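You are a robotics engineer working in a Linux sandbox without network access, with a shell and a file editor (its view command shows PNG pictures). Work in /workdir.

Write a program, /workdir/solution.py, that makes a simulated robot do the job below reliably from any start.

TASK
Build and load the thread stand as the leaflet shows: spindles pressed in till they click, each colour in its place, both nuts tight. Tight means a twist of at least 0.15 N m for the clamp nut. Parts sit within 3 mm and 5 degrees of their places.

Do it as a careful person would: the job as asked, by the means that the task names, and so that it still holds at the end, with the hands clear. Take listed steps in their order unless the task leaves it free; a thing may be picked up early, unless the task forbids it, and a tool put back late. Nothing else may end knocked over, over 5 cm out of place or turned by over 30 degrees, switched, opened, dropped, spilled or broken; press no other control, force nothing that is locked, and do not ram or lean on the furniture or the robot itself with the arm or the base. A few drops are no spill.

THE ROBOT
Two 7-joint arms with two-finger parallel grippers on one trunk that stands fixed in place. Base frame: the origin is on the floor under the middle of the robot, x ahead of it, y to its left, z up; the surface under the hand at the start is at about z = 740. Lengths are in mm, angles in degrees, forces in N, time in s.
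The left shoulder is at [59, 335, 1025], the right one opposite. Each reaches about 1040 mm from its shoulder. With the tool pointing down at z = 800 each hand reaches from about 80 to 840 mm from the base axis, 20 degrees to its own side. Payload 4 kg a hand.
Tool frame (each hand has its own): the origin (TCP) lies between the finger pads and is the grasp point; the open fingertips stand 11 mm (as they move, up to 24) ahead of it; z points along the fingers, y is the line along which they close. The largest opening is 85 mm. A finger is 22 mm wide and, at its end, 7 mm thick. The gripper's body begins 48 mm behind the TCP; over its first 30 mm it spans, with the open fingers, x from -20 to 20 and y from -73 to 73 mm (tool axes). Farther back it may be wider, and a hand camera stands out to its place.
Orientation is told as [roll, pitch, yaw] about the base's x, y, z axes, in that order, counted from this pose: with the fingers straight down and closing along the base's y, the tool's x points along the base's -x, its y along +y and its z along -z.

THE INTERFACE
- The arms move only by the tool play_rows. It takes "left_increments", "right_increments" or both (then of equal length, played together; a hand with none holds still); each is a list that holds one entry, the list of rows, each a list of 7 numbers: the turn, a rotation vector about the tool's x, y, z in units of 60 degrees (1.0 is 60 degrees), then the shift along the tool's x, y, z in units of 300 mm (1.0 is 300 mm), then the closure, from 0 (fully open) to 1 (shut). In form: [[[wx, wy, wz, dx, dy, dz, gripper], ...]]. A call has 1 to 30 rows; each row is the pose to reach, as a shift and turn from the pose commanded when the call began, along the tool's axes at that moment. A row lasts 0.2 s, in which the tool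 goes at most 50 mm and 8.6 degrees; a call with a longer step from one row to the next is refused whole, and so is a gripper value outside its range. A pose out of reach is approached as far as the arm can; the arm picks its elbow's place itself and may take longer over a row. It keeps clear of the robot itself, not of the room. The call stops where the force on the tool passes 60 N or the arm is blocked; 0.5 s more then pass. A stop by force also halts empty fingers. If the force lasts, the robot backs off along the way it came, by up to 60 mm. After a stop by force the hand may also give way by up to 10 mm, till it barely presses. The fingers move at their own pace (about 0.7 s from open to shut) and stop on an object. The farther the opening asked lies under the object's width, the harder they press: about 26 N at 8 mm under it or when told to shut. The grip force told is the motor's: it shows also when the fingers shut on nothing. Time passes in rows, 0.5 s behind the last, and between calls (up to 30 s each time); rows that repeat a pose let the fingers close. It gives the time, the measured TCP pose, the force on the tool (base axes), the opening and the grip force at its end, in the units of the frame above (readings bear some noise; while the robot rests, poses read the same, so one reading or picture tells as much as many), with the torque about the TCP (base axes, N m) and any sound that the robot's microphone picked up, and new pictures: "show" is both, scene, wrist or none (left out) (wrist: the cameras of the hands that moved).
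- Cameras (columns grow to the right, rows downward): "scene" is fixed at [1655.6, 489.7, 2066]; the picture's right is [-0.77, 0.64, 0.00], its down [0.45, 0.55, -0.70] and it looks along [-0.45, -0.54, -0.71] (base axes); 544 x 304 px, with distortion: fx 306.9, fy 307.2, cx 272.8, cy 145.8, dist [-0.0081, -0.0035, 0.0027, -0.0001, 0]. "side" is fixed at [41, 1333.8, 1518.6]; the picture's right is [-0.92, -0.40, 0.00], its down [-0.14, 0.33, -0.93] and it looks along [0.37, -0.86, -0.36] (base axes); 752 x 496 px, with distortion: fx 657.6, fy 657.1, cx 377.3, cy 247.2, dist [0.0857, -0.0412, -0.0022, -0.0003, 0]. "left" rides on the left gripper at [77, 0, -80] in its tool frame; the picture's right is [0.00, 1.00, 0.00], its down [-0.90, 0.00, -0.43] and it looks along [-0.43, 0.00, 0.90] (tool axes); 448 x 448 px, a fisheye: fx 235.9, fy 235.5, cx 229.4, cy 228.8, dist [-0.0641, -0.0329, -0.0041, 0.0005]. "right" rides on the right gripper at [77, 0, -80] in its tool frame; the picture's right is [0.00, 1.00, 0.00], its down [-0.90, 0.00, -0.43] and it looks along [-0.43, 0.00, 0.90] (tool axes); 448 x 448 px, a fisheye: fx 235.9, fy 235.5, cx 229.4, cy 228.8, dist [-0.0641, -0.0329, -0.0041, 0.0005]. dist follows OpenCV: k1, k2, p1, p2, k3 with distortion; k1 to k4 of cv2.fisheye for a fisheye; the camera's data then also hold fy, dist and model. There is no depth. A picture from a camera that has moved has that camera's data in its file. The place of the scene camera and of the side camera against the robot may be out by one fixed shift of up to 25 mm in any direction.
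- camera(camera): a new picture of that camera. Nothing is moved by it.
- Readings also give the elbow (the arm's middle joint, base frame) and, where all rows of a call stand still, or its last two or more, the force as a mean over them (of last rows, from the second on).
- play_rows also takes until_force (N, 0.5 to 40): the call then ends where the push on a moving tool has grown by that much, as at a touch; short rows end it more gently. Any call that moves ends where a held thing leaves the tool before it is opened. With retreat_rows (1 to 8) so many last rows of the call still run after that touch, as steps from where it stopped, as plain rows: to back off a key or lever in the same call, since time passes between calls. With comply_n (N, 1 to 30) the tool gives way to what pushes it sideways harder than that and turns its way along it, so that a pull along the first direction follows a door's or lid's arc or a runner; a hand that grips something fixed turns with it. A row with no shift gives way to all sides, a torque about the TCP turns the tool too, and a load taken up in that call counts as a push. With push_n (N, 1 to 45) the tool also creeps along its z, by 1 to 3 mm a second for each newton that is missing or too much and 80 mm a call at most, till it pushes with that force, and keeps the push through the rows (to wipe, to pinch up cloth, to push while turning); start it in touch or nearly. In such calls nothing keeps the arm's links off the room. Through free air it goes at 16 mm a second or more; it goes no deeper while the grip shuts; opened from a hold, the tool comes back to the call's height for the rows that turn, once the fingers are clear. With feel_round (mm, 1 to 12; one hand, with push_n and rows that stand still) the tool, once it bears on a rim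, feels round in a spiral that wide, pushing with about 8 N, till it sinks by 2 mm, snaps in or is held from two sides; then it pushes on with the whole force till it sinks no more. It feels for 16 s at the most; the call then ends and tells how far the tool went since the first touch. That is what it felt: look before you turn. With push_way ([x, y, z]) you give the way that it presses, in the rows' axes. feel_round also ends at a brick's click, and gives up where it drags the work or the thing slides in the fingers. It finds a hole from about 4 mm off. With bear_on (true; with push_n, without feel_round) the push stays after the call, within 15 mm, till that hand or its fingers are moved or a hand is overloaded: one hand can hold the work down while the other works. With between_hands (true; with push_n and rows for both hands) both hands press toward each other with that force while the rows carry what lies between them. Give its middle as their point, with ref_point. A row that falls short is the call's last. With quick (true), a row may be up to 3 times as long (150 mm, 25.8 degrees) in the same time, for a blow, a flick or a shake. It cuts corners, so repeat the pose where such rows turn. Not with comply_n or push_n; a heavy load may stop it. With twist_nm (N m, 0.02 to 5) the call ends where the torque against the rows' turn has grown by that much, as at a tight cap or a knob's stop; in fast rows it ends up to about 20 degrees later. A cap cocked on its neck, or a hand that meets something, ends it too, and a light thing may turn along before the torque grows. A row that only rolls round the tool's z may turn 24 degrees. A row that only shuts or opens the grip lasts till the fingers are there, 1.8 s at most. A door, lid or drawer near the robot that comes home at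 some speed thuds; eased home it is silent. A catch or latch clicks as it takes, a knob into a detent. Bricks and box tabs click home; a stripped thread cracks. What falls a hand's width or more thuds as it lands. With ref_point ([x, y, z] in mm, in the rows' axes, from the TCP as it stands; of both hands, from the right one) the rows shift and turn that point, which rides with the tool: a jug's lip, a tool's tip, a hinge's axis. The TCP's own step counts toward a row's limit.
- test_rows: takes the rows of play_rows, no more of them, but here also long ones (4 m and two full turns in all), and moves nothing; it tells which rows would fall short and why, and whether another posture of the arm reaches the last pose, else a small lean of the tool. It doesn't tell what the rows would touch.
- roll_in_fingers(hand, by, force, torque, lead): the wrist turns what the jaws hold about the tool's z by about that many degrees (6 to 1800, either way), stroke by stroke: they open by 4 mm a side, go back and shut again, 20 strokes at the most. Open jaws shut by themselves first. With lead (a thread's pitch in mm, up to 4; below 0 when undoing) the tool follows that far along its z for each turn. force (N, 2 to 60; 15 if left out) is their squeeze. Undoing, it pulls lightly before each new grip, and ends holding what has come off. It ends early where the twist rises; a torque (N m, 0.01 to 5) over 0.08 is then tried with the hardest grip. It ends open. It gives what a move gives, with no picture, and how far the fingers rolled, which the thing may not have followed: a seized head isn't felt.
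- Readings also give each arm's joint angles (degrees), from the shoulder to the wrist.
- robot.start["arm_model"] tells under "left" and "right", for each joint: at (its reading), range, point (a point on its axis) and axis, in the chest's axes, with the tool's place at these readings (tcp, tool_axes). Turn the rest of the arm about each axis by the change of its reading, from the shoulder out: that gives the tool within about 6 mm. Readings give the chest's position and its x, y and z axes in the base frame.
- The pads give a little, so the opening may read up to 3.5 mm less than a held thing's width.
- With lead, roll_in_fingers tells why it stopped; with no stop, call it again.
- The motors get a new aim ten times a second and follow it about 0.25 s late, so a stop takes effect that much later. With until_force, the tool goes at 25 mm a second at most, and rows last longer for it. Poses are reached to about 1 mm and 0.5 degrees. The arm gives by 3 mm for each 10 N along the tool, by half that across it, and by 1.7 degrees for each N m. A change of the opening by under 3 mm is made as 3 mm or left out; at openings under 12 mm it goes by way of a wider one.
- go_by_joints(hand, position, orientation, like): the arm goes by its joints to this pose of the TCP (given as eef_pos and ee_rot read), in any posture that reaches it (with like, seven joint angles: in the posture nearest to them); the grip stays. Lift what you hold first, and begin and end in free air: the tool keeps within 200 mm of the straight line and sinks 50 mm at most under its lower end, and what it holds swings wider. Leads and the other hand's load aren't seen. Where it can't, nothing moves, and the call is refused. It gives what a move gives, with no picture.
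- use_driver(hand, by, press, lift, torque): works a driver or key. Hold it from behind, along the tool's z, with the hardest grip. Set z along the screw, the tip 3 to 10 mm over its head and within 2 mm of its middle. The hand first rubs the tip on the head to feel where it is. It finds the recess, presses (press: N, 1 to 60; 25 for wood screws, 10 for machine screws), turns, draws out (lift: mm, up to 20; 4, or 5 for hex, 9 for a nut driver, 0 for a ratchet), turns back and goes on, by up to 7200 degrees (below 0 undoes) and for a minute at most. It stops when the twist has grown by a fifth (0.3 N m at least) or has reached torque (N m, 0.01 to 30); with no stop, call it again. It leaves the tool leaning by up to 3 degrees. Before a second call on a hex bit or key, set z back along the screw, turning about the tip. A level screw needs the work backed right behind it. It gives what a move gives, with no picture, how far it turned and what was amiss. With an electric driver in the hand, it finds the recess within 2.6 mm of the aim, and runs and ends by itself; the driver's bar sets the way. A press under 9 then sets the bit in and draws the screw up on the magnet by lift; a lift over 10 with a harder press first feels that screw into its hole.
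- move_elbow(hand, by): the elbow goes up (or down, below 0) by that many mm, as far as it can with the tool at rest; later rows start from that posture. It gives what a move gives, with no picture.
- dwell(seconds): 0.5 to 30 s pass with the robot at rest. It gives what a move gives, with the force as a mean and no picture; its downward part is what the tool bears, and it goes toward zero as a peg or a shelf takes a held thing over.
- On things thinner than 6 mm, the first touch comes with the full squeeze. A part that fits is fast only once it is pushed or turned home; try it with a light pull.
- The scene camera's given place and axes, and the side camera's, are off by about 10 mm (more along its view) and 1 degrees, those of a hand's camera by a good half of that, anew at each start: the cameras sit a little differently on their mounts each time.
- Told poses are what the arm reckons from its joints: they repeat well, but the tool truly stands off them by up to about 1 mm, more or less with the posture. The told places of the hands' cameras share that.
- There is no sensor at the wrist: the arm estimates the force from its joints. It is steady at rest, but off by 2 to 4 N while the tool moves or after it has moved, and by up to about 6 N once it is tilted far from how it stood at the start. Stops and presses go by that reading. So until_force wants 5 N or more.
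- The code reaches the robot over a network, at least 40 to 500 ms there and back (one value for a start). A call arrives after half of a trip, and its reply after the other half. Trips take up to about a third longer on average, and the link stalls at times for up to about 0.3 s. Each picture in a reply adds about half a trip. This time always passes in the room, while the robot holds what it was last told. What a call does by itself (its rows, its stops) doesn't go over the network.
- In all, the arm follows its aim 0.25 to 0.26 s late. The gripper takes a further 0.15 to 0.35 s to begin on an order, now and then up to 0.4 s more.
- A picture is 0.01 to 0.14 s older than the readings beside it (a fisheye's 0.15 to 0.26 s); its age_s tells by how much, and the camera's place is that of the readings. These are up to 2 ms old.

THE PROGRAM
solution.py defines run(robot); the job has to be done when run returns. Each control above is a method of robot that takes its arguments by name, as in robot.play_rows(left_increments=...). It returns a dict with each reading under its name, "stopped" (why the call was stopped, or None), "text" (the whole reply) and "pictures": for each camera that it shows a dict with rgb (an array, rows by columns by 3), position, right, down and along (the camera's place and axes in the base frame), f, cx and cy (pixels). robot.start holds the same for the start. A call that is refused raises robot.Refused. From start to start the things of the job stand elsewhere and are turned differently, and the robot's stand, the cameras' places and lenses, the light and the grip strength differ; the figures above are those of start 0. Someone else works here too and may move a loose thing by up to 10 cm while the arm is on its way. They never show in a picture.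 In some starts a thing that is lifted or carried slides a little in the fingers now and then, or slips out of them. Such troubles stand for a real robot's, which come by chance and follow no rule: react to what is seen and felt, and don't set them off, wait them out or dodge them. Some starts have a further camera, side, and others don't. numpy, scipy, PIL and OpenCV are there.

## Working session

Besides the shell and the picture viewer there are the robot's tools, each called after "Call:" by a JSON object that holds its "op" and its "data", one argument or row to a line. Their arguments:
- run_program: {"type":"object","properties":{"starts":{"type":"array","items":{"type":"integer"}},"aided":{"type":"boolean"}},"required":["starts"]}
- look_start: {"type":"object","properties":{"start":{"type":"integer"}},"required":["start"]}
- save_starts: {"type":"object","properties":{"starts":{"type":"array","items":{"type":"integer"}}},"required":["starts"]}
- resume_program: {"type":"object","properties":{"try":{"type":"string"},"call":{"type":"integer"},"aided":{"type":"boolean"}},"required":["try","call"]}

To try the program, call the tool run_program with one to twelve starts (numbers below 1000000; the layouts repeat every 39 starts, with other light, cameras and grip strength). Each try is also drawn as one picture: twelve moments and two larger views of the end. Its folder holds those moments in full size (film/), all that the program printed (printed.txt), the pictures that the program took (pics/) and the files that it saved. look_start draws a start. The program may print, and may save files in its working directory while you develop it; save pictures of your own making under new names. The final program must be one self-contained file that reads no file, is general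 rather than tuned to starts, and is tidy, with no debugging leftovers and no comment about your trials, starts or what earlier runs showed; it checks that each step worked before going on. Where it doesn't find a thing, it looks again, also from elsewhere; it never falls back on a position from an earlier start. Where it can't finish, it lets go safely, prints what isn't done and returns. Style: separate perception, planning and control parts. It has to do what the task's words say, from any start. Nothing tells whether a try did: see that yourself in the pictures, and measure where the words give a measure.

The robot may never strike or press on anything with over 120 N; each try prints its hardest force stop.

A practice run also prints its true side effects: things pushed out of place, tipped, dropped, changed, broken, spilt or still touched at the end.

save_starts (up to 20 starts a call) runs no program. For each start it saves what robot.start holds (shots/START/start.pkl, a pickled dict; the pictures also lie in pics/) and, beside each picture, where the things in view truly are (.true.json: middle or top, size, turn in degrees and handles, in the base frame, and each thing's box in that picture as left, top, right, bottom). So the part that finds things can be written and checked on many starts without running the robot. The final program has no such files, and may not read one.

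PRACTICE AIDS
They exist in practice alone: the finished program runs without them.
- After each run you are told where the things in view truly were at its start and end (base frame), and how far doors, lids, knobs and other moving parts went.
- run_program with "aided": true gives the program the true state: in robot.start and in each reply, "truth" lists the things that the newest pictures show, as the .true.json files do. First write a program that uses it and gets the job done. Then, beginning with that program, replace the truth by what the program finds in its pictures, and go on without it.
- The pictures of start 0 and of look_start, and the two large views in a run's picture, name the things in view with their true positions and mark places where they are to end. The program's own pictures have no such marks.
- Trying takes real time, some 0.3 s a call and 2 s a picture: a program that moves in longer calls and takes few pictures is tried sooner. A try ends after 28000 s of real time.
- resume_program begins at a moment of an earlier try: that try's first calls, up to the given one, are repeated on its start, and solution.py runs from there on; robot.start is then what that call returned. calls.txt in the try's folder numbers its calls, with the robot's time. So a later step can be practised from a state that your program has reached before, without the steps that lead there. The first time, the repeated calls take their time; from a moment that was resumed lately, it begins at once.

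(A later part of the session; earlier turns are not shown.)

```bash
cd /workdir && cat src/c_sight.py
```

```text
# ======================================================================================
# Perception
# ======================================================================================

FAINT, DOUBTFUL, LIKELY, SURE = 0.33, 0.45, 0.62, 0.8
SHAPE_ERROR, VIEW_ERROR = 0.9, 0.6


class View:
    """A picture from a hand's fisheye camera, with the camera's place and what the hand hides."""
    FIELD = 208
    SHRINK = 4

    def __init__(self, picture, hand, tool, gap, mount, bench):
        axes = np.transpose([picture[name] for name in ("right", "down", "along")])
        self.told = pose_of(picture["position"], Rotation.from_matrix(axes).as_matrix())
        self.focus = np.array([picture["f"], picture["fy"]])
        self.centre = np.array([picture["cx"], picture["cy"]])
        self.distortion = np.r_[picture["dist"][::-1], 1.0]
        self.rgb = np.ascontiguousarray(picture["rgb"])
        self.fingers = [solid.moved(tool) for solid in finger_ends(gap) + finger_links(gap) + [PALM]]
        self.hand, self.tool, self.bench = hand, tool, bench
        self.remount(mount)

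    def remount(self, mount):
        """Corrects the camera's told place by how it truly sits on the hand."""
        self.pose = nudged(self.told, mount)
        self.eye = self.pose[:3, 3]

    def project(self, points):
        local = (points - self.eye) @ self.pose[:3, :3]
        radius = np.sqrt(local[..., 0] ** 2 + local[..., 1] ** 2) + 1e-9
        angle = np.minimum(np.arctan2(radius, local[..., 2]), 1.25)
        scale = angle * np.polyval(self.distortion, angle ** 2) / radius
        return local[..., :2] * scale[..., None] * self.focus + self.centre

    @staticmethod
    def sample(image, pixels):
        flat = pixels.reshape(-1, pixels.shape[-2], 2).astype(np.float32)
        return cv2.remap(image, flat, None, cv2.INTER_LINEAR).reshape(pixels.shape[:-1] + image.shape[2:])

    def shows(self, point):
        return norm(point - self.eye) < 480 and self.sample(self.usable, self.project(point[None]))[0] > 0.9

    @cached_property
    def usable(self):
        """One where a pixel is within the lens's circle and not on the hand."""
        rows, columns = self.rgb.shape[:2]
        pixels = (grid(np.arange(rows // self.SHRINK), np.arange(columns // self.SHRINK))[:, ::-1] + 0.5) * self.SHRINK
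        offsets, angles = (pixels - self.centre) / self.focus, np.linspace(0, 1.25, 60)
        angle = np.interp(norm(offsets), angles * np.polyval(self.distortion, angles ** 2), angles)
        rays = np.c_[unit(offsets) * np.sin(angle)[:, None], np.cos(angle)] @ self.pose[:3, :3].T
        free = (norm(pixels - self.centre) < self.FIELD) & ~hidden(self.fingers, self.eye, self.eye + 300 * rays, 2.5)
        return cv2.resize(free.reshape(rows // self.SHRINK, -1).astype(np.float32), (columns, rows))

    @cached_property
    def image(self):
        """The picture with the grey of the mat as one."""
        image = cv2.GaussianBlur(self.rgb.astype(np.float32), (0, 0), 0.7)
        pixels = self.project(self.bench)
        colours = self.sample(image, pixels)[self.sample(self.usable, pixels) > 0.9]
        greys = colours[(np.ptp(colours, axis=1) < 0.22 * colours.max(1)) & (colours.max(1) > 70)]
        return image / (np.median(greys, axis=0) if len(greys) > 15 else np.float32(135))

    @cached_property
    def likeness(self):
        """For each pixel, how well it agrees with each of the looks, and then whether it is usable, up to 255."""
        value = self.image.max(2)
        shares = (self.image + 0.02) / (self.image + 0.02).sum(2, keepdims=True)
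        tinted = norm(shares - np.float32(1 / 3))
        looks = [ramp(norm(shares - np.float32(tint)), 0.11, 0.055) * ramp(value, 0.3, 0.5) for tint in TINTS.values()]
        dark = ramp(np.log(value + 0.02), -0.1, -1.1) * ramp(tinted, 0.14, 0.08)
        pale = ramp(value, 0.8, 1.5) * ramp(tinted, 0.08, 0.05)
        return (255 * np.dstack([*looks, dark, pale, np.ones_like(value)]) * self.usable[..., None]).astype(np.uint8)

    @cached_property
    def edges(self):
        """For each pixel the strength of its edge, times the cosine and the sine of twice its direction."""
        strength, way = edges_in(self.image.transpose(1, 0, 2), 0.012, 0.05)
        doubled = ndimage.gaussian_filter(strength * way ** 2, 1.2).T * (self.usable > 0.9)
        return np.dstack([doubled.real, doubled.imag]).astype(np.float32)

    def agreement(self, points, along):
        """How well each point lies on an edge that runs along a direction, from -1 to 1."""
        pixels = self.project(points)
        x, y = np.moveaxis(unit(self.project(points + along) - pixels), -1, 0)
        edges = self.sample(self.edges, pixels)
        return edges[..., 0] * (y ** 2 - x ** 2) - edges[..., 1] * 2 * x * y


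def edges_in(image, faint, clear):
    """The strength of the edge at each pixel, and the way in which it gets brighter as a complex number."""
    image = cv2.GaussianBlur(np.log(image + 0.1), (0, 0), 0.6)
    slopes = np.gradient(image, axis=0) + 1j * np.gradient(image, axis=1)
    steepest = np.take_along_axis(slopes, np.abs(slopes).argmax(2)[..., None], 2)[..., 0]
    return ramp(np.abs(steepest), faint, clear), steepest / (np.abs(steepest) + 1e-9)


def outline(kind, eye, spacing):
    """Points on a kind's contour and on its openings as seen from an eye in its own frame.

    Returns the points, the way outward at each, and which of them lie on an opening.
    """
    lens = inverse(axis_pose(eye, kind.middle - eye))

    def flat(points):
        local = apply(lens, points)
        return local[:, :2] / local[:, 2:]

    def facing(flats):
        return [solid for solid in flats if dot(unit(eye - solid.pose[:3, 3]), solid.pose[:3, 2]) > 0.35]

    loops = [solid.vertices() for solid in kind.solids + facing(kind.faces) + facing(kind.openings)]
    loops = [loop[cv2.convexHull(flat(loop).astype(np.float32), returnPoints=False)[:, 0]] for loop in loops]
    parts, walls = [], []
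    for index, loop in enumerate(loops):
        sides = np.roll(loop, -1, axis=0) - loop
        ends = np.cumsum(norm(sides))
        walls.append(unit(cross(sides, loop - eye)))
        marks = spread(0, ends[-1], min(spacing, ends[-1] / (12 if index < len(kind.solids) else 20)))[1:] - 0.5
        side = np.searchsorted(ends, marks)
        points = loop[side] + sides[side] - unit(sides[side]) * (ends[side] - marks)[:, None]
        parts.append((points, walls[-1][side], np.full(len(side), index)))
    points, outward, indices = (np.concatenate(values) for values in zip(*parts))
    beside = points + 0.8 * outward - eye
    shown = np.all([(beside @ wall.T).max(1) > 0 for wall in walls[:len(kind.solids)]], axis=0)
    shown |= indices >= len(kind.solids)
    return points[shown], outward[shown], indices[shown] >= len(kind.solids + facing(kind.faces))


@lru_cache(maxsize=None)
def round_outline(kind, slant):
    """The outline of a round kind, seen at a slant to its axis from the side of its x."""
    return outline(kind, kind.middle + 300 * direction(0, slant), 5.0)


def outline_in(view, thing):
    """The outline of a thing as a view has it, in the robot's frame."""
    spacing = max(norm(view.eye - thing.middle) / 110, thing.kind.size / 45)
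    points, outward, is_opening = outline(thing.kind, apply(inverse(thing.pose), view.eye), spacing)
    return apply(thing.pose, points), outward @ thing.pose[:3, :3].T, is_opening


def edge_misses(view, thing, reach, blockers):
    """How far the picture's edges lie from a thing's outline, looking within reach.

    This is counted in pixels or, from close by, in steps of the size to which the shapes are known.
    Returns the outline's points, how each moves in the picture, the misses and the edges' strengths.
    """
    points, outward, is_opening = outline_in(view, thing)
    pixels = view.project(points)
    normals = unit(view.project(points + outward) - pixels)
    grain = np.maximum(SHAPE_ERROR * view.focus[0] / norm(points - view.eye), 1)[:, None]
    slopes = np.stack([dot(view.project(points + axis) - pixels, normals) for axis in np.eye(3)], axis=1) / grain
    offsets = np.arange(-reach - 1.0, reach + 1.1, 0.5)
    colours = view.sample(view.image, pixels[:, None] + offsets[:, None] * (grain * normals)[:, None])
    changes = colours[:, 2:] - colours[:, :-2]
    dark_inside = is_opening | (thing.kind.look == "dark")
    rise = np.where(dark_inside[:, None], changes.mean(2), norm(changes) / np.sqrt(3))
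    peaks = (rise[:, 1:-1] >= rise[:, :-2]) & (rise[:, 1:-1] > rise[:, 2:])
    nearness = np.exp(-0.7 * (offsets[2:-2] / reach) ** 2)
    best = np.argmax(peaks * np.tanh(rise[:, 1:-1] / (0.05 * reach)) * nearness, axis=1)
    before, top, after = (rise[np.arange(len(best)), best + k] for k in range(3))
    misses = offsets[2:-2][best] + 0.25 * (before - after) / np.minimum(before - 2 * top + after, -1e-6)
    strengths = ramp(top, 0.012, 0.05) * peaks[np.arange(len(best)), best]
    seen = view.sample(view.usable, pixels + 2 * normals) > 0.9
    seen &= ~hidden(blockers, view.eye, points + outward, grow=-1.0)
    return points[seen], slopes[seen], np.where(strengths > 0, misses, reach)[seen], strengths[seen]


def fitted(thing, views, slack, blockers=(), frame=None, reaches=(6, 4, 3, 2, 2)):
    """The thing moved so that its outline lies on the edges in the views.

    slack tells how far it may be expected to shift and to turn, along the axes of the frame. The outline
    may also swell a little, and each view but the first may have the thing a little elsewhere.
    """
    frame = pose_of(thing.middle) if frame is None else frame
    stiffness = np.diag(1 / np.r_[slack, 0.5, 0.01, 0.01, 0.01, [VIEW_ERROR] * 3 * (len(views) - 1)] ** 2)
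    change, start, kind = np.zeros(len(stiffness)), inverse(frame) @ thing.pose, thing.kind
    in_front = [near_line(blockers, view.eye, thing.middle, kind.size / 2) for view in views]
    for reach in reaches:
        found = [edge_misses(view, Thing(kind, shifted(nudged(frame, change) @ start, offset)), reach, solids)
                 for view, offset, solids in zip(views, change[7:].reshape(-1, 3), in_front)]
        points, slopes, misses, strengths = (np.concatenate(values) for values in zip(*found))
        slopes, arms = slopes @ frame[:3, :3], apply(inverse(frame), points) - change[:3]
        by_view = block_diag(*(values[1] for values in found))
        rows = np.c_[slopes, np.radians(cross(arms, slopes)), np.ones(len(points)), by_view]
        misses, step = misses - change[6], np.zeros(len(change))
        for _ in range(4):
            weights = strengths / (1 + ((misses - rows @ step) / (0.3 * reach)) ** 2) ** 2
            weighted = rows.T * weights / 2
            step = np.linalg.solve(weighted @ rows + stiffness, weighted @ misses - stiffness @ change)
        change += step
    borne = strengths * ramp(np.abs(misses - rows @ step), 1.3, 0.5)
    return Thing(kind, nudged(frame, change) @ start, borne.sum() / max(len(borne), 25 * len(views[:3])), views)


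def level_shifts(reach):
    return grid(spread(-reach, reach, 2.5), spread(-reach, reach, 2.5), (0,))


def best_shift(thing, views, shifts):
    """The thing at whichever of the shifts lays its outline best on the edges in the views."""
    scores = np.zeros(len(shifts))
    for view in views:
        points, outward, _ = outline_in(view, thing)
        scores += view.agreement(points + shifts[:, None], cross(outward, unit(points - view.eye))).mean(1) / len(views)
    return Thing(thing.kind, shifted(thing.pose, shifts[scores.argmax()]), scores.max(), views)


def resting(kind, tilt, azimuth, level=0.0):
    """The pose in which a kind rests on a level with its middle over the origin."""
    pose = turn(UP, azimuth) @ turn(Y, tilt)
    lowest = apply(pose, kind.vertices)[:, 2].min() if tilt else 0.0
    return shifted(pose, (level - lowest) * UP - apply(pose, kind.middle) * (1, 1, 0))


def edge_field(view, lens, size, scale):
    """The view's edges on a square that faces it, as complex numbers along the way it gets brighter."""
    side = (np.arange(size) - size // 2) * scale
    pixels = view.project(apply(lens, grid(side, side, (0,))).reshape(size, size, 3))
    strength, way = edges_in(view.sample(view.image, pixels), 0.015, 0.07)
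    return strength * (view.sample(view.usable, pixels) > 0.9), way


def guesses(kind, views, places, levels, count=4):
    """The few stances, at any of the places and levels, whose outlines lie best on the views' edges."""
    size, scale = 128, 1.4
    spin = np.clip(700 / kind.size, 10, 22)
    stances = [resting(kind, tilt, azimuth) for tilt in kind.tilts + kind.propped
               for azimuth in (spread(0, 180 if tilt == 90 else 360, spin)[1:] if tilt % 180 else [0])]
    shifts = np.vstack([places + level * UP for level in np.unique(2 * np.round(levels / 2))])
    centre, scores = shifts.mean(0), np.zeros((len(stances), len(shifts)))
    for view in views:
        lens = axis_pose(centre + 15 * UP, view.eye - centre)
        strength, way = edge_field(view, lens, size, scale)
        signed, unsigned = (np.complex64(ndimage.gaussian_filter(strength * way ** k, 0.8)).ravel() for k in (1, 2))
        offsets = np.round((shifts - centre) @ lens[:3, :2] / scale).astype(int) @ (size, 1)
        for stance, score in zip(stances, scores):
            sight = lens[:3, 2] @ stance[:3, :3]
            pose = shifted(stance, centre) @ turn(UP, angle_about(UP, X, sight))
            points, outward, is_opening = round_outline(kind, 3 * round(angle_between(sight, UP) / 3))
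            cells = np.round(apply(inverse(lens) @ pose, points)[:, :2] / scale).astype(int) + size // 2
            cells = cells @ (size, 1) + offsets[:, None]
            normals = (outward @ pose[:3, :3].T @ lens[:3, :2] @ (1, -1j)).astype(np.complex64)
            share = 0.6 * (is_opening | (kind.look == "dark")).astype(np.float32)
            agreement = (dot(share * normals, signed.take(cells, mode="clip"))
                         + dot((1 - share) * normals ** 2, unsigned.take(cells, mode="clip")))
            score += agreement.real / len(points) / len(views)
    chosen = []
    for index in np.argsort(-scores.max(1)):
        thing = Thing(kind, shifted(stances[index], shifts[scores[index].argmax()]), scores[index].max())
        if len(chosen) < count and all(angle_between(thing.pose[:3, 2], other.pose[:3, 2]) > 15 for other in chosen):
            chosen.append(thing)
    return [thing for thing in chosen if thing.support > max(0.22, 0.7 * chosen[0].support)]


def settled(thing, views, others):
    """A loose thing fitted to the views. A round one that is near a stance of rest is set on what lies under it."""
    kind, free, level = thing.kind, (8, 8, 6, 15, 15, 15), (8, 8, 0.1, 0.05, 0.05, 8)
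    if kind.is_long:
        return fitted(thing, views, (8, 8, 6, 2, 2, 2) if thing.tilt > 0.01 else level, others)
    if thing.tilt > 1:
        thing = fitted(thing, views, free, others)
    if kind.reversible and thing.tilt > 90:
        thing.pose = turn_about(thing.middle, thing.pose[:3, 0], 180) @ thing.pose
    tilt = min(kind.tilts, key=lambda tilt: abs(tilt - thing.tilt))
    pose = turn_about(thing.middle, unit(cross(thing.pose[:3, 2], UP)), thing.tilt - tilt) @ thing.pose
    feet = apply(pose, kind.vertices if tilt else np.zeros((1, 3)))
    feet = feet[feet[:, 2] < feet[:, 2].min() + 1]
    ground = height_under(near_line(others, thing.middle, thing.middle + UP, kind.size), feet + 14 * UP)
    rise = np.clip(ground.max() - feet[:, 2].min(), -14, 14)
    if abs(thing.tilt - tilt) > 12 or tilt and np.ptp(ground) > 1:
        return thing
    at_rest = fitted(Thing(kind, shifted(pose, rise * UP)), views, level, others)
    return at_rest if not tilt or at_rest.support > thing.support - 0.12 else thing


def sunk_in(solids, points, depth):
    """The share of the points that lie so deep within one of the solids."""
    near = near_line(solids, points.mean(0), points.mean(0) + UP, norm(np.ptp(points, axis=0)) / 2 - depth + 3)
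    return np.mean(np.any([solid.entry(points, UP, grow=-depth) < 0 for solid in near], axis=0))


def is_plausible(thing, views, others):
    """Whether the thing has the colour of its kind, and neither floats nor is sunk into something else."""
    skin = apply(thing.pose, thing.kind.skin)
    unplugged = skin[thing.kind.skin[:, 2] >= thing.kind.plugged]
    is_double = thing.kind.is_long and sunk_in(others, thing.middle[None], 1.0)
    if is_double or not sunk_in(others, skin, -6.0) or sunk_in(others, unplugged, 2.5) > 0.08:
        return False
    shares = np.mean([view.sample(view.likeness, view.project(skin)).mean(0) for view in views], axis=0) / 255
    colours = {look: shares[LOOKS.index(look)] for look in THREADS if look in LOOKS}
    colour = max(colours, key=colours.get) if max(colours.values()) > 0.15 else None
    return colour == (thing.kind.look if thing.kind.look in colours else None)


def is_printed(thing):
    """Whether what looks like a thing is a flat pattern on the mat, which all its views have alike."""
    side = thing.kind.size * spread(-0.4, 0.4, 0.03)
    points = thing.middle * (1, 1, 0) + grid(side, side, (MAT_TOP,))
    patches = [view.sample(view.image, view.project(points)).mean(1) for view in thing.views]
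    return thing.support < SURE and np.corrcoef(patches).min() > 0.82


def is_plain(thing):
    """Whether a thing is surely seen and rests as its kind mostly does."""
    usual = (0,) if thing.kind.reversible else thing.kind.tilts
    return thing.support > SURE and min(abs(thing.tilt - tilt) for tilt in usual) < 1 and not thing.kind.is_long


def likeliest(things, views, others):
    """Of several guesses at a thing, the one that fits the views best, or None."""
    fits = [settled(thing, views, others) for thing in things]
    fits = [thing for thing in fits if thing.support > DOUBTFUL and is_plausible(thing, views, others)]
    return max(fits, key=lambda thing: thing.support + 0.08 * (thing.tilt < 1), default=None)


def surest(things, count=None):
    return sorted(things, key=lambda thing: -thing.support)[:count]


def nearest_views(views, point, count):
    return sorted((view for view in views if view.shows(point)), key=lambda view: norm(view.eye - point))[:count]


class Search:
    """Looks for things within an area by laying the views over each other at various heights."""

    def __init__(self, views, centre, half, step=2.5):
        self.views, self.step = views, step
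        shape = np.ceil(2 * np.asarray(half) / step).astype(int) + 1
        self.cells = grid(*map(np.arange, shape), (0,)).reshape(*shape, 3) * step + np.r_[centre[:2] - half, 0]
        self.open = np.ones(shape, bool)
        self._layers = {}

    def layer(self, look, level):
        """A likeness on a level plane, as a mean over the views that gives near ones more weight."""
        level = 2 * self.step * round(level / (2 * self.step))
        if level not in self._layers:
            points, total = self.cells + level * UP, 0
            for view in self.views:
                weights = np.minimum(300 ** 2 / dot(points - view.eye, points - view.eye), 2).astype(np.float32) ** 2
                total = total + view.sample(view.likeness, view.project(points)) * weights[..., None]
            self._layers[level] = total[..., :-1] / (total[..., -1:] + 12)
        return np.ascontiguousarray(self._layers[level][..., LOOKS.index(look)])

    def rule_out(self, solids):
        """Nothing else is looked for under or over these solids."""
        for solid in solids:
            near = norm(self.cells[..., :2] - solid.pose[:2, 3]) < norm(solid.half) + 6
            self.open[near] &= np.isinf(solid.entry(self.cells[near] + 2000 * UP, -UP, grow=4.0))

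    def footprint(self, kind, level):
        """An upright thing on a level, where its footprint stands out best, fitted to the views."""
        half, options = int(kind.size / 2 / self.step) + 6, []
        for azimuth in spread(0, 360 / kind.twins, 150 * self.step / kind.size)[1:]:
            stance, inside = turn(UP, azimuth), np.zeros((2 * half + 1,) * 2, np.uint8)
            for solid in kind.solids:
                corners = apply(stance, solid.vertices())[:, 1::-1] / self.step + half
                cv2.fillConvexPoly(inside, cv2.convexHull(np.round(16 * corners).astype(np.int32)), 1, shift=4)
            rim = inside - cv2.erode(inside, np.ones((7, 7)))
            around = cv2.dilate(inside, np.ones((7, 7))) - inside
            score = cv2.filter2D(self.layer(kind.look, level), -1, rim / rim.sum() - around / around.sum(),
                                 borderType=cv2.BORDER_CONSTANT)
            options.append((score.max(), shifted(stance, self.cells.reshape(-1, 3)[score.argmax()] + level * UP)))
        thing = Thing(kind, max(options, key=lambda option: option[0])[1])
        return fitted(thing, self.views, (8, 8, 0.5, 0.05, 0.05, 3), reaches=(8, 6, 4, 3, 2, 2))

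    def peaks(self, score, count):
        """Up to so many open cells at which a score peaks, the highest first."""
        is_peak = (score == ndimage.maximum_filter(score, 9)) & (score > 0.05) & self.open
        return self.cells[is_peak][np.argsort(-score[is_peak])[:count]]

    def blobs(self, kind, count, ground):
        """The places where a small patch with the kind's look stands out most."""
        def patches(look, height, width):
            layer = self.layer(look, MAT_TOP + height)
            if raised.any():
                layer = np.where(raised, self.layer(look, BASE_TOP + height), layer)
            disc = cv2.getStructuringElement(cv2.MORPH_ELLIPSE, (2 * int(0.9 * width / self.step) + 1,) * 2)
            return cv2.GaussianBlur(cv2.morphologyEx(layer, cv2.MORPH_TOPHAT, disc), (0, 0), width / 5 / self.step)

        raised = self.open & (ground > BASE_TOP - 3)
        width, height = np.ptp(kind.vertices, axis=0)[[0, 2]]
        score = patches(kind.look, min(width, height) / 2, width)
        for hole in kind.openings[:1]:
            score += 0.7 * patches("dark", height, 2 * hole.half[0])
        return self.peaks(score, count)

    def round_things(self, kind, count, others, ground):
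        """Up to so many things of a kind that may lie in any way on the ground, the surest first."""
        found, was_open = [], self.open.copy()
        for blob in self.blobs(kind, count + int(800 / kind.size), ground):
            views = nearest_views(self.views, blob + MAT_TOP * UP, 4)
            near = self.open & (norm(self.cells - blob) < 0.3 * kind.size)
            if len(views) < 2 or near.sum() < 9:
                continue
            thing = likeliest(guesses(kind, views, self.cells[near], ground[near]), views, others)
            if thing and not is_printed(thing):
                found.append(thing)
                self.rule_out(thing.solids if thing.support > LIKELY else [])
            if sum(thing.support > SURE for thing in found) == count:
                break
        self.open = was_open
        return surest(found, count)

    def straight_edges(self, view, others):
        """The long straight edges in a view that the other views place off all that is known.

        Each is given by how well those views agree on it, and by its two ends in space.
        """
        low, high = self.cells[0, 0] + MAT_TOP * UP, self.cells[-1, -1]
        x, y = (np.arange(low[axis], high[axis]) for axis in (0, 1))
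        red = view.sample(view.image, view.project(grid(x, y, (MAT_TOP,)).reshape(len(x), len(y), 3)))[..., 0]
        lines = cv2.createLineSegmentDetector().detect(np.uint8(np.clip(150 + 90 * np.log(red + 0.1), 0, 255)))[0]
        heights = spread(TABLE, min(POST_TOP, view.eye[2] - 60), 3.5)
        shares = (view.eye[2] - grid(heights, heights)[..., None]) / (view.eye[2] - MAT_TOP)
        for line in [] if lines is None else lines.reshape(-1, 2, 2):
            on_mat = low + np.c_[line[:, ::-1], (0, 0)]
            if norm(line[1] - line[0]) < 30 or view not in nearest_views(self.views, on_mat.mean(0), 3):
                continue
            ends = view.eye + shares * (on_mat - view.eye)
            points, along = np.linspace(ends[:, 0], ends[:, 1], 10, axis=1), unit(ends[:, 1:] - ends[:, :1])
            scores = np.mean([other.agreement(points, along).mean(1)
                              for other in nearest_views(self.views, on_mat.mean(0), 6)], axis=0)
            if sunk_in(others, points[scores.argmax()], -4.0) < 0.5:
                yield scores.max(), *ends[scores.argmax()]

    def lying(self, kind, others):
        """Guesses at a long thing that lies or leans along one of the straight edges."""
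        edges = [edge for view in self.views for edge in self.straight_edges(view, others)]
        stance = resting(kind, kind.tilts[-1], 0)
        thickness = apply(stance, kind.vertices)[:, 2].max()
        for _, start, end in sorted(edges, key=lambda edge: -edge[0] * norm(edge[2] - edge[1]) ** 0.3)[:14]:
            leeway = max(kind.size - norm(end - start), 0) / 2 + 12
            shifts = grid(spread(-leeway, leeway, 3), spread(-12, 12, 2), (-thickness, -thickness / 2))
            views = nearest_views(self.views, (start + end) / 2, 4)
            for way in (end - start, start - end):
                frame = axis_pose((start + end) / 2, way) @ turn(Y, -90)
                yield best_shift(Thing(kind, frame @ stance), views, shifts @ frame[:3, :3].T)

    def standing(self, kind):
        """Guesses at a long thing that stands on the mat, where the views agree most on upright edges."""
        scores = sum(ndimage.maximum_filter(np.mean([view.agreement(self.cells + (MAT_TOP + height) * UP, UP)
                                                     for height in spread(10, kind.size - 30, 20)], axis=0), 7)
                     for view in self.views)
        for spot in self.peaks(cv2.GaussianBlur(scores, (0, 0), 2), 3) + MAT_TOP * UP:
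            views = nearest_views(self.views, spot, 4)
            for azimuth in range(0, 90, 18) if views else ():
                yield best_shift(Thing(kind, shifted(turn(UP, azimuth), spot)), views, level_shifts(10))

    def long_things(self, kind, stored, others):
        """A list with the likeliest long thing of a kind, if there is one: in a store, or in any other way."""
        options = [Thing(kind, pose, 1.0, nearest_views(self.views, pose[:3, 3], 4)) for pose in stored]
        options += surest(self.lying(kind, others), 8) + surest(self.standing(kind) if kind is POST else (), 4)
        fits = [likeliest([thing], thing.views, others) for thing in options if thing.views and thing.support > 0.15]
        return surest(filter(None, fits), 1)


def hold_in(view, kind, hold):
    """The tool's pose in the frame of the thing that it holds, or None if that does not show about where it was."""
    expected = Thing(kind, view.tool @ inverse(hold))
    seen = fitted(expected, [view], (2, 0.6, 2, 0.5, 2.5, 0.5), frame=view.tool @ pose_of(12 * UP))
    return inverse(seen.pose) @ view.tool if seen.support > DOUBTFUL else None


def dark_spot(view, point, radius, reach):
    """Where the dark spot of this radius that lies nearest to a point on a level face shows, or None."""
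    side = spread(-reach - 2 * radius, reach + 2 * radius, 0.3)
    points = point + grid(side, side, (0,)).reshape(len(side), len(side), 3)
    pixels = view.project(points)
    green = view.sample(view.image, pixels)[..., 1]
    ground = np.median(green)
    labels, count = ndimage.label((green < 0.55 * ground) | (view.sample(view.usable, pixels) < 0.9))
    spots = []
    for label in set(range(1, count + 1)) - set(np.r_[labels[[0, -1]].ravel(), labels[:, [0, -1]].ravel()]):
        blob = labels == label
        if 0.5 < blob.sum() * 0.3 ** 2 / (np.pi * radius ** 2) < 1.6:
            weights = ramp(green, 0.75 * ground, 0.45 * ground) * ndimage.binary_dilation(blob, iterations=6)
            spots.append(np.tensordot(weights, points, 2) / weights.sum())
    return view.project(min(spots, key=lambda spot: norm(spot - point))) if spots else None


def calibrate(views, base):
    """From one hand's views of the base's holes: the base's pose, and how the camera sits on the hand.

    Returns None if the holes do not show or do not agree.
    """
    spots = HOLES - 1.1 * UP
    slack = np.array([8, 8, 8, 1, 1, 1, 100, 100, 0.8, 30])

    def unpack(values):
        for view in views:
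            view.remount(values[:6])
        return nudged(base, np.r_[values[6:9], 0, 0, values[9]]), values[:6]

    def misses(values):
        pose, _ = unpack(values)
        offsets = [view.project(apply(pose, spot)) - pixel for view, spot, pixel in seen]
        return np.concatenate([*offsets, 0.4 * values / slack])

    values = np.zeros(len(slack))
    for reach in (22, 8, 4):
        pose, _ = unpack(values)
        seen = [(view, spot, dark_spot(view, apply(pose, spot), 4.0, reach)) for view in views for spot in spots]
        seen = [sighting for sighting in seen if sighting[2] is not None]
        values = least_squares(misses, values, loss="soft_l1", f_scale=0.5, x_scale=slack).x
    return unpack(values) if len(seen) >= 18 and np.median(np.abs(misses(values))) < 0.5 else None
```

```bash
cd /workdir && cat src/c_scene.py src/d_motion.py src/f_arm.py
```

```text
class Scene:
    """What is known of the table: the base with its fixtures, the loose parts and those that are built in."""
    TABLE_TOP = box((-200, 1400), (-1000, 1000), (TABLE - 40, TABLE))
    WORKPLACE, WORKPLACE_HALF = np.array([550.0, 0.0, MAT_TOP]), (400, 700)

    def __init__(self):
        self.mounts = {hand: np.zeros(6) for hand in HANDS}
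        self.base, self.bases = None, {}
        self.loose, self.built = [], []
        self.doubtful = []      # sightings to make do with if no better ones turn up
        self.missed = []        # things that were not to be had where they seemed to be

    def view(self, picture, hand, tool, gap):
        middle = self.WORKPLACE if self.base is None else self.base[:3, 3]
        bench = middle * (1, 1, 0) + grid(spread(-200, 120, 20), spread(-400, 400, 20), (MAT_TOP,))
        return View(picture, hand, tool, gap, self.mounts[hand], bench)

    def placed(self, fixtures):
        return [] if self.base is None else [solid.moved(self.base) for solid in fixtures]

    def solids(self, *without):
        things = [thing for thing in self.built + self.loose if thing not in without]
        return [self.TABLE_TOP, *self.placed(FIXTURES), *(solid for thing in things for solid in thing.solids)]

    def candidates(self, kind):
        return [thing for thing in self.loose if thing.kind is kind]

    def lacking(self, kind):
        """How many things of a kind are not accounted for."""
        return sum(step.kind is kind for step in STEPS) - sum(thing.kind is kind for thing in self.loose + self.built)

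    def lose(self, thing):
        self.loose.remove(thing)
        self.missed.append(thing)

    def doubt(self, thing):
        self.loose.remove(thing)
        self.doubtful.append(thing)

    def make_do(self):
        """Takes the surest of the doubtful sightings for what is still lacking."""
        for thing in surest(self.doubtful):
            if self.lacking(thing.kind) and not any(map(thing.is_at, self.loose)):
                self.loose.append(thing)
        self.doubtful = []

    def is_on_base(self, thing):
        return (np.abs(apply(inverse(self.base), thing.middle)[:2]) < (85, 150)).all()

    def _base_in(self, views):
        """The base's pose by its outline, and which way round it stands by its orange seat, or None."""
        base = Search(views, self.WORKPLACE, self.WORKPLACE_HALF, step=5.0).footprint(BASE, BASE_TOP)
        poses = base.pose @ BASE.symmetries
        orange = [max(np.mean(view.sample(view.image, view.project(apply(pose, SEAT + 12 * circle(12)))) @ (1, 0, -1))
                      for view in views) for pose in poses]
        return poses[np.argmax(orange)] if base.support > 0.3 and np.ptp(orange) > 0.12 else None

    def _rebase(self, base):
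        """Takes a new pose of the base; all that is on its mat goes along."""
        for thing in self.loose + self.built:
            thing.pose, thing.views = base @ inverse(self.base) @ thing.pose, []
        self.base = base

    def find_base(self, views):
        """Finds the base roughly. Returns whether it did. The long parts are looked for first in their stores."""
        self.base = self._base_in(views)
        if self.base is not None:
            self.loose = [Thing(kind, self.base @ pose) for kind, pose in STORES]
        return self.base is not None

    def calibrate(self, hand, views):
        """Finds how a hand's camera is mounted and where that hand has the base. Returns whether it did."""
        result = calibrate([view for view in views if view.hand == hand], self.base)
        if result:
            self.bases[hand], self.mounts[hand] = result
            self._rebase(blend(self.bases[hand], self.base, 0.5 * (len(self.bases) - 1)))
        return bool(result)

    def follow_base(self, views):
        """Notes from one hand's views if the mat has been moved."""
        base, before = self._base_in(views), self.bases[views[0].hand]
        if base is not None and norm(apply(base, SOCKETS) - apply(before, SOCKETS)).max() > 2.5:
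            motion = base @ inverse(before)
            self.bases = {hand: motion @ pose for hand, pose in self.bases.items()}
            self._rebase(motion @ self.base)

    def find_parts(self, views, kinds, centre, half, shunned=()):
        """Looks within an area, outside the shunned solids, for what is lacking of these kinds. Returns that."""
        search, known = Search(views, centre, half), len(self.loose)
        search.rule_out([*shunned, *self.placed([HOLDER, *LEAFLET])])
        for thing in self.loose + self.built:
            search.rule_out(thing.solids if thing.middle[2] < LOOSE_TOP + 20 else [])
        floors = [self.TABLE_TOP, *self.placed([MAT, RACK, BASE.solids[0]])]
        ground = height_under(floors, search.cells + POST_TOP * UP)
        for kind in filter(self.lacking, kinds):
            stored = [self.base @ pose for other, pose in STORES if other is kind]
            found = (search.long_things(kind, stored, self.solids()) if kind.is_long
                     else search.round_things(kind, self.lacking(kind), self.solids(), ground))
            for thing in found:
                thing.support -= 0.1 * sum(map(thing.is_at, self.missed))
                self.loose.append(thing)
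                search.rule_out(thing.solids if thing.support > LIKELY else [])
        return self.loose[known:]

    def recheck(self, thing, view):
        """Fits a loose thing to a fresh view as well. Returns whether that bears it out."""
        others, views = self.solids(thing), [view, *thing.views[:3]]
        options = [settled(thing, views, others)]
        if options[0].support < SURE and not thing.kind.is_long:
            places = thing.middle * (1, 1, 0) + level_shifts(15)
            options += guesses(thing.kind, views, places, height_under(others, places[::6] + thing.middle[2] * UP))
        seen = likeliest(options, views, others)
        if seen and fitted(seen, [view], np.full(6, 0.3), others, reaches=(2,)).support > FAINT:
            thing.pose, thing.support, thing.views = seen.pose, seen.support, views
        return view in thing.views

    def shows_in_place(self, thing, views):
        """Whether the views show a part where it is meant to be."""
        seen = fitted(thing, views, (1.5, 1.5, 1.5, 1, 1, 1), self.solids(thing))
        return seen.support > DOUBTFUL and norm(seen.middle - thing.middle) < 3.5


# ======================================================================================
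# Planning
# ======================================================================================

HEADROOM = 10.0


class Terrain:
    """The height of everything on the table as seen from above, in cells of a millimetre."""
    CORNER, CELLS = np.array([100, -800]), (1100, 1600)
    SKY, GRAIN = 2000.0, 0.05

    def __init__(self, solids, floor=TABLE):
        heights = np.full(self.CELLS, floor, np.float32)
        for solid in (solid for solid in solids if solid.corners()[:, 2].max() > floor):
            cells = self._cells(solid.corners())
            (x0, y0), (x1, y1) = cells.min(0), cells.max(0) + 1
            starts = grid(np.arange(x0, x1) + self.CORNER[0], np.arange(y0, y1) + self.CORNER[1], [self.SKY])
            window = heights[x0:x1, y0:y1]
            np.maximum(window, self.SKY - solid.entry(starts, -UP).reshape(window.shape), out=window)
        self._widened = {0: np.uint16(heights / self.GRAIN + 0.5)}

    def _cells(self, points):
        return np.clip((points[..., :2] - self.CORNER + 0.5).astype(int), 0, np.subtract(self.CELLS, 1))

    def height(self, points, reach=0):
        """The greatest height within reach of each point."""
        reach = int(round(reach))
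        if reach not in self._widened:
            shape = cv2.MORPH_ELLIPSE if reach < 7 else cv2.MORPH_RECT
            self._widened[reach] = cv2.dilate(self._widened[0], cv2.getStructuringElement(shape, (2 * reach + 1,) * 2))
        cells = self._cells(points)
        return self.GRAIN * self._widened[reach][cells[..., 0], cells[..., 1]]

    def room(self, poses, shape, aside=1.0):
        """How far a shape could still sink from each pose, with its side margins scaled by aside."""
        room = np.full(len(poses), np.inf)
        for points, beside, under in shape:
            for part in np.array_split(np.arange(len(poses)), 1 + len(poses) * len(points) // 200000):
                placed = points @ poses[part, :3, :3].transpose(0, 2, 1) + poses[part, None, :3, 3]
                gaps = placed[..., 2] - self.height(placed, aside * beside)
                room[part] = np.minimum(room[part], gaps.min(1) - under)
        return room


class ArmModel:
    """The kinematics of one arm, from the robot's own description of it."""
    SWIVELS = (0, 15, 30, 45, -15, -30)
    LOWEST_ELBOW, NEAREST, FARTHEST_ACROSS = 1020.0, 150.0, 270.0

    def __init__(self, start, hand):
        told = start["arm_model"][hand]
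        chest = pose_of(start["chest position"], np.transpose(start["chest axes"]))
        self.side = 1 if hand == "left" else -1
        self.at, self.limits = np.array(told["at"]), np.array(told["range"])
        self.points = apply(chest, told["point"])
        self.axes = unit(np.array(told["axis"]) @ chest[:3, :3].T)
        self.tool = chest @ pose_of(told["tcp"], np.transpose(told["tool_axes"]))
        self.shoulder, elbow, wrist = self.points[[1, 3, 5]]
        self.upper, self.fore = norm(elbow - self.shoulder), norm(wrist - elbow)
        self.hand = norm(self.tool[:3, 3] - wrist)
        chain = self._chain(elbow, wrist, self.tool)
        self.signs = np.r_[1, np.sign(dot(chain[1:8], self.axes)), 1][:, None]
        self.offsets = self.at - self._twists(chain * self.signs)

    def _chain(self, elbow, wrist, tool):
        """The seven joint axes up to their signs, between a fixed and a tool-borne direction."""
        upper, fore, ahead = unit(elbow - self.shoulder), unit(wrist - elbow), tool[..., :3, 2]
        links = [X, self.axes[0], unit(cross(self.axes[0], upper)), upper,
                 unit(cross(upper, fore)), fore, unit(cross(fore, ahead)), ahead,
                 tool[..., :3, 0]]
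        return np.stack(np.broadcast_arrays(*links), axis=-2)

    @staticmethod
    def _twists(chain):
        return angle_about(chain[..., 1:8, :], chain[..., :7, :], chain[..., 2:, :])

    def forward(self, joints):
        """The tool's pose, and a point on each joint's axis and that axis."""
        motion, points, axes = np.eye(4), [], []
        for point, axis, change in zip(self.points, self.axes, joints - self.at):
            points.append(apply(motion, point))
            axes.append(motion[:3, :3] @ axis)
            motion = motion @ turn_about(point, axis, change)
        return motion @ self.tool, np.array(points), np.array(axes)

    def settle(self, joints, tool, steps=3):
        """The joints nearest to the given ones that put the tool at a pose, as the robot finds them."""
        for _ in range(steps):
            now, points, axes = self.forward(joints)
            jacobian = np.vstack([cross(axes, now[:3, 3] - points).T / 1000, axes.T])
            miss = np.r_[(tool - now)[:3, 3] / 1000, np.radians(turn_vector(tool @ inverse(now)))]
            joints = joints + np.degrees(np.linalg.pinv(jacobian) @ miss)
        return joints

    def spare(self, joints):
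        """How many degrees the tightest joint has left, before a limit or a stretched posture."""
        left = np.minimum(joints - self.limits[:, 0], self.limits[:, 1] - joints).min(-1)
        return np.minimum.reduce([left, joints[..., 3] - 12, np.abs(joints[..., 5]) - 12])

    def can_follow(self, joints, poses):
        """Whether the arm gets through the poses within its limits and with its elbow high."""
        for pose in poses:
            before, joints = joints, self.settle(joints, pose, steps=2)
            if (self.spare(joints) < min(3, self.spare(before) - 1) or np.abs(joints - before).max() > 40
                    or self.forward(joints)[1][3, 2] < self.LOWEST_ELBOW):
                return False
        return True

    def upright(self, x, outward, z):
        """A pose on the arm's own side with the tool straight down and all joints far from their limits."""
        return pose_of((x, self.side * outward, z), turn(UP, 90 * self.side)[:3, :3] @ TOOL_DOWN)

    def excess(self, tools):
        """How much farther out the wrist would be than it can with the elbow still bent."""
        return norm(tools[:, :3, 3] - self.hand * tools[:, :3, 2] - self.shoulder) - 0.98 * (self.upper + self.fore)

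    def within_reach(self, tools):
        """The poses, each leaned about its TCP by as much as it takes to keep the elbow bent."""
        tools = np.array(tools)
        for _ in range(3):
            axes = unit(cross(tools[:, :3, 2], tools[:, :3, 3] - self.shoulder))
            lean = axes * np.maximum(self.excess(tools), 0)[:, None] / self.hand
            tools[:, :3, :3] = Rotation.from_rotvec(lean).as_matrix() @ tools[:, :3, :3]
        return tools

    def postures(self, tools, swivel):
        """Joints and elbow heights for tool poses, with the elbow swung outward by swivel."""
        wrist = tools[..., :3, 3] - self.hand * tools[..., :3, 2]
        span, line = norm(wrist - self.shoulder)[..., None], unit(wrist - self.shoulder)
        along = (self.upper ** 2 - self.fore ** 2 + span ** 2) / (2 * span)
        outward = unit(cross(UP, line))
        angle = np.radians(swivel)
        bend = np.cos(angle) * cross(line, outward) + np.sin(angle) * self.side * outward
        elbow = self.shoulder + along * line + np.sqrt(np.maximum(self.upper ** 2 - along ** 2, 1)) * bend
        joints = self._twists(self._chain(elbow, wrist, tools) * self.signs) + self.offsets
        return (joints + 180) % 360 - 180, elbow[..., 2]

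    def solve(self, tools, then=(), swivels=SWIVELS):
        """For each pose the best joints and their cost, which is infinite out of reach.

        The arm must be able to go on from there to the matching poses in then.
        """
        tools = np.array([tools, *then])
        best, cost = np.zeros((tools.shape[1], 7)), np.full(tools.shape[1], np.inf)
        ends = np.vstack([tools[..., :3, 3], tools[..., :3, 3] - self.hand * tools[..., :3, 2]])
        crowded = ((ends[..., 0] < self.NEAREST) | (self.side * ends[..., 1] < -self.FARTHEST_ACROSS)).any(0)
        for swivel in swivels:
            joints, heights = self.postures(tools, swivel)
            spare, height = self.spare(joints).min(0), heights[0]
            value = abs(swivel - 7) / 40 + np.maximum(24 - spare, 0) / 8 + np.maximum(1140 - height, 0) / 60
            flips = np.abs(joints - joints[0]).max((0, 2)) > 60
            value[crowded | flips | (spare < 5) | (height < self.LOWEST_ELBOW + 40)] = np.inf
            better = value < cost
            best[better], cost[better] = joints[0, better], value[better]
        return best, cost


def in_steps(poses, shift=40.0, angle=7.5, roll=20.0):
    """The poses that follow the first, thinned out or filled in to steps of at most these sizes."""
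    def size(start, end):
        rotation = turn_vector(inverse(start) @ end)
        is_roll = norm(rotation[:2]) < 0.02 and norm((end - start)[:3, 3]) < 3
        return max(norm((end - start)[:3, 3]) / shift, norm(rotation) / (roll if is_roll else angle))

    steps = []
    for start, end in zip(poses, poses[1:]):
        count = max(1, int(np.ceil(size(start, end) - 1e-6)))
        steps += [blend(start, end, (i + 1) / count) for i in range(count)]
    return steps


def in_free_air(model, pose, shape, terrain, room=60.0):
    """The pose raised till the shape has so much room under it."""
    lack = max(0.0, room - terrain.room(pose[None], shape, aside=2.0)[0])
    return model.within_reach([shifted(pose, lack * UP)])[0]


def way_over(model, poses, shape, terrain):
    """The poses raised so that the shape clears the terrain, with a lift before and a descent after."""
    poses = np.array(poses)
    heights = poses[:, 2, 3]
    needed = heights - terrain.room(poses, shape, aside=2.0) + HEADROOM
    needed = np.maximum(ndimage.maximum_filter1d(needed, 3), heights)
    level = np.minimum(np.maximum.accumulate(needed), np.maximum.accumulate(needed[::-1])[::-1])
    lift, descent = (shifted(np.tile(poses[end], (4, 1, 1)), np.outer(np.arange(4) / 4 * (level - heights)[end], UP))
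                     for end in (0, -1))
    way = model.within_reach([*lift[1:], *shifted(poses, np.outer(level - heights, UP)), *descent[:0:-1]])
    return [poses[0], *way, poses[-1]]


def route(model, joints, start, goal, shape, terrain, then=()):
    """Steps that take the tool over the terrain to the goal, or None if this posture leads nowhere.

    The arm must be able to go on from there through the poses in then.
    """
    joints = model.settle(joints, start)
    ends, costs = zip(*(model.solve(goal[None], swivels=[swivel]) for swivel in model.SWIVELS))
    ends, costs = np.vstack(ends), np.concatenate(costs)
    costs += np.abs(ends - joints).max(1) / 60
    for end in ends[np.argsort(costs)[:min(3, np.isfinite(costs).sum())]]:
        end = model.settle(end, goal)
        count = max(np.abs(end - joints).max() / 2, norm((goal - start)[:3, 3]) / 8, 2)
        shares = spread(0, 1, 1 / count)
        curved = np.array([model.forward(joints + share * (end - joints))[0] for share in shares])
        curved[0], curved[-1] = start, goal
        straight = curved.copy()
        straight[:, :3, 3] = start[:3, 3] + np.outer(shares, (goal - start)[:3, 3])
        for poses in (straight, curved):
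            steps = in_steps(thinned(way_over(model, poses, shape, terrain)))
            if model.can_follow(joints, steps + in_steps([goal, *then])):
                return steps
    return None


def thinned(poses):
    """As few of the poses as still keep to their path."""
    kept, passed = [poses[0]], []
    for pose, following in zip(poses[1:], poses[2:]):
        passed.append(pose)
        line = (following - kept[-1])[:3, 3]
        aside = norm(cross(np.array(passed)[:, :3, 3] - kept[-1][:3, 3], unit(line))).max()
        if norm(line) > 40 or aside > 1.5 or norm(turn_vector(inverse(kept[-1]) @ following)) > 7.5:
            kept.append(pose)
            passed = []
    return kept + [poses[-1]]


def viewpoint(model, joints, target, distance, terrain, sight=-UP, yaws=range(0, 360, 15)):
    """A tool pose that puts the camera at a distance from the target, looking along sight if it can."""
    outward = unit((target - model.shoulder) * (1, 1, 0))
    tools, costs = [], []
    for lean, extra, yaw in grid((0, 0.2, 0.4, 0.7), (0, 50, 100), yaws):
        ahead = unit(unit(sight) + lean * outward)
        tilt = turn(unit(cross(-UP, ahead)), angle_between(-UP, ahead))
        rotation = (tilt @ turn(UP, yaw))[:3, :3] @ TOOL_DOWN
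        tools.append(pose_of(target - (distance + extra) * ahead - rotation @ LENS_IN_TOOL, rotation))
        costs.append(4 * lean + extra / 40)
    tools = np.array(tools)
    ends, effort = model.solve(tools)
    costs = costs + effort + np.abs(ends - joints).max(1) / 60
    for index in np.argsort(costs)[:np.isfinite(costs).sum()]:
        if terrain.room(tools[[index]], hand_shape(FULL_GAP), aside=2.0)[0] > HEADROOM:
            return tools[index]
    return None


# ======================================================================================
# Control
# ======================================================================================

class Setback(Exception):
    """A step did not go as planned; the job looks again and goes on from what it finds."""


class Arm:
    """One arm of the robot: its readings, its commanded pose and its elementary moves."""
    ROWS, TOUCH, SEEK_FORCE, SEEK_WIDTH = 30, 10.0, 12.0, 7.0

    def __init__(self, robot, hand):
        self.robot, self.hand = robot, hand
        self.model = ArmModel(robot.start, hand)
        self.reply = robot.start
        self.pose = self.measured
        self.opening = FULL_GAP
        self.clicked = False

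    def reading(self, name):
        return np.array(self.reply[f"{self.hand}_{name}"], float)

    @property
    def measured(self):
        rotation = Rotation.from_euler("xyz", self.reading("ee_rot"), degrees=True).as_matrix()
        return pose_of(self.reading("eef_pos"), rotation @ TOOL_DOWN)

    @property
    def joints(self):
        return self.reading("joint angles")

    @property
    def gap(self):
        return float(self.reading("finger_gap"))

    @property
    def is_loaded(self):
        return self.opening == 0 and self.gap > 1.5

    def holds(self, width):
        return self.is_loaded and abs(self.gap - width) < 3.5

    def check_load(self):
        if not self.is_loaded:
            raise Setback("it has slipped out of the fingers")

    def miss(self, pose):
        return norm((self.measured - pose)[:3, 3])

    def _row(self, pose):
        step = inverse(self.pose) @ pose
        closure = np.clip(1 - self.opening / FULL_GAP, 0, 1)
        return np.r_[turn_vector(step) / 60, step[:3, 3] / 300, closure].tolist()

    def _call(self, control, **arguments):
        try:
            self.reply = getattr(self.robot, control)(**arguments)
        except self.robot.Refused as refusal:
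            raise Setback(f"the robot refused a move: {refusal}") from refusal
        self.clicked |= bool(re.search(r"heard:.*(snap|click)", self.reply["text"]))

    def play(self, steps, **options):
        """Goes through the steps. Returns whether it came to their end."""
        while steps:
            part, steps = steps[:self.ROWS], steps[self.ROWS:]
            self._call("play_rows", **{f"{self.hand}_increments": [[self._row(pose) for pose in part]]}, **options)
            if self.reply["stopped"] or "push_n" in options or "out of reach" in self.reply["text"]:
                self.pose = self.measured
                return False
            self.pose = part[-1]
            if not options and norm(self.reading("wrist_force")) < 7:
                self.pose = blend(self.pose, self.measured, 1.0 if self.miss(self.pose) > 2 else 0.3)
        return True

    def follow(self, steps):
        if not self.play(steps):
            raise Setback(f"the {self.hand} hand did not get there: {self.reply['stopped'] or 'out of reach'}")

    def move(self, *poses, pace=25.0):
        """Goes straight from pose to pose, at most pace mm in a row."""
        self.follow(in_steps([self.pose, *poses], pace))

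    def set_gap(self, opening):
        if opening != self.opening:
            self.opening = opening
            self.play([self.pose])

    def feel_toward(self, pose, force=TOUCH, pace=4.0):
        """Goes slowly toward a pose till it meets that force, and rests there without pressing."""
        if self.play(in_steps([self.pose, pose], pace), until_force=force) and self.miss(pose) > 1.5:
            self.play([shifted(pose, (self.measured - pose)[:3, 3])])

    def feel_round(self):
        """Feels in a spiral for the hole or the pin under what the fingers hold, and rests there without pressing."""
        down = -UP @ self.pose[:3, :3]
        self.play([self.pose] * 6, push_n=self.SEEK_FORCE, push_way=down.tolist(), feel_round=self.SEEK_WIDTH)
        if not self.reply["stopped"]:
            self.feel_toward(shifted(self.pose, -10 * UP), force=5.0, pace=1.5)

    def roll(self, by, **options):
        """Turns what the fingers hold, stroke by stroke. Returns how far they rolled."""
        self._call("roll_in_fingers", hand=self.hand, by=by, **options)
        self.pose, self.opening = self.measured, self.gap
        return sum(map(float, re.findall(r"fingers rolled: *-?(\d+)", self.reply["text"])))

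    def travel(self, goal, shape, terrain, then=()):
        """Goes over the terrain to the goal and comes to rest there, if need be by way of an easy pose."""
        if not self._go(goal, shape, terrain, then):
            easy = in_free_air(self.model, self.model.upright(480, 200, 950), shape, terrain)
            if not (self._go(easy, shape, terrain) and self._go(goal, shape, terrain, then)):
                raise Setback(f"the {self.hand} arm finds no way there")

    def _go(self, goal, shape, terrain, then=()):
        """Returns whether there was a way to the goal."""
        steps = (route(self.model, self.joints, self.pose, goal, shape, terrain, then)
                 or self._change_posture(goal, shape, terrain, then))
        if steps:
            self.follow(steps + [goal] * 2)
        return bool(steps)

    def _change_posture(self, goal, shape, terrain, then):
        """Swings the elbow, in free air, to where the way to the goal is open. Returns that way, or None."""
        free = in_free_air(self.model, self.pose, shape, terrain)
        for swivel in self.model.SWIVELS:
            joints, cost = self.model.solve(free[None], swivels=[swivel])
            if np.isfinite(cost[0]) and route(self.model, joints[0], free, goal, shape, terrain, then):
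                self.move(free)
                angles = Rotation.from_matrix(free[:3, :3] @ TOOL_DOWN).as_euler("xyz", degrees=True)
                self._call("go_by_joints", hand=self.hand, position=free[:3, 3].tolist(), orientation=angles.tolist(),
                           like=self.model.settle(joints[0], free).tolist())
                self.pose = self.measured
                steps = route(self.model, self.joints, self.pose, goal, shape, terrain, then)
                if steps:
                    return steps
        return None
```

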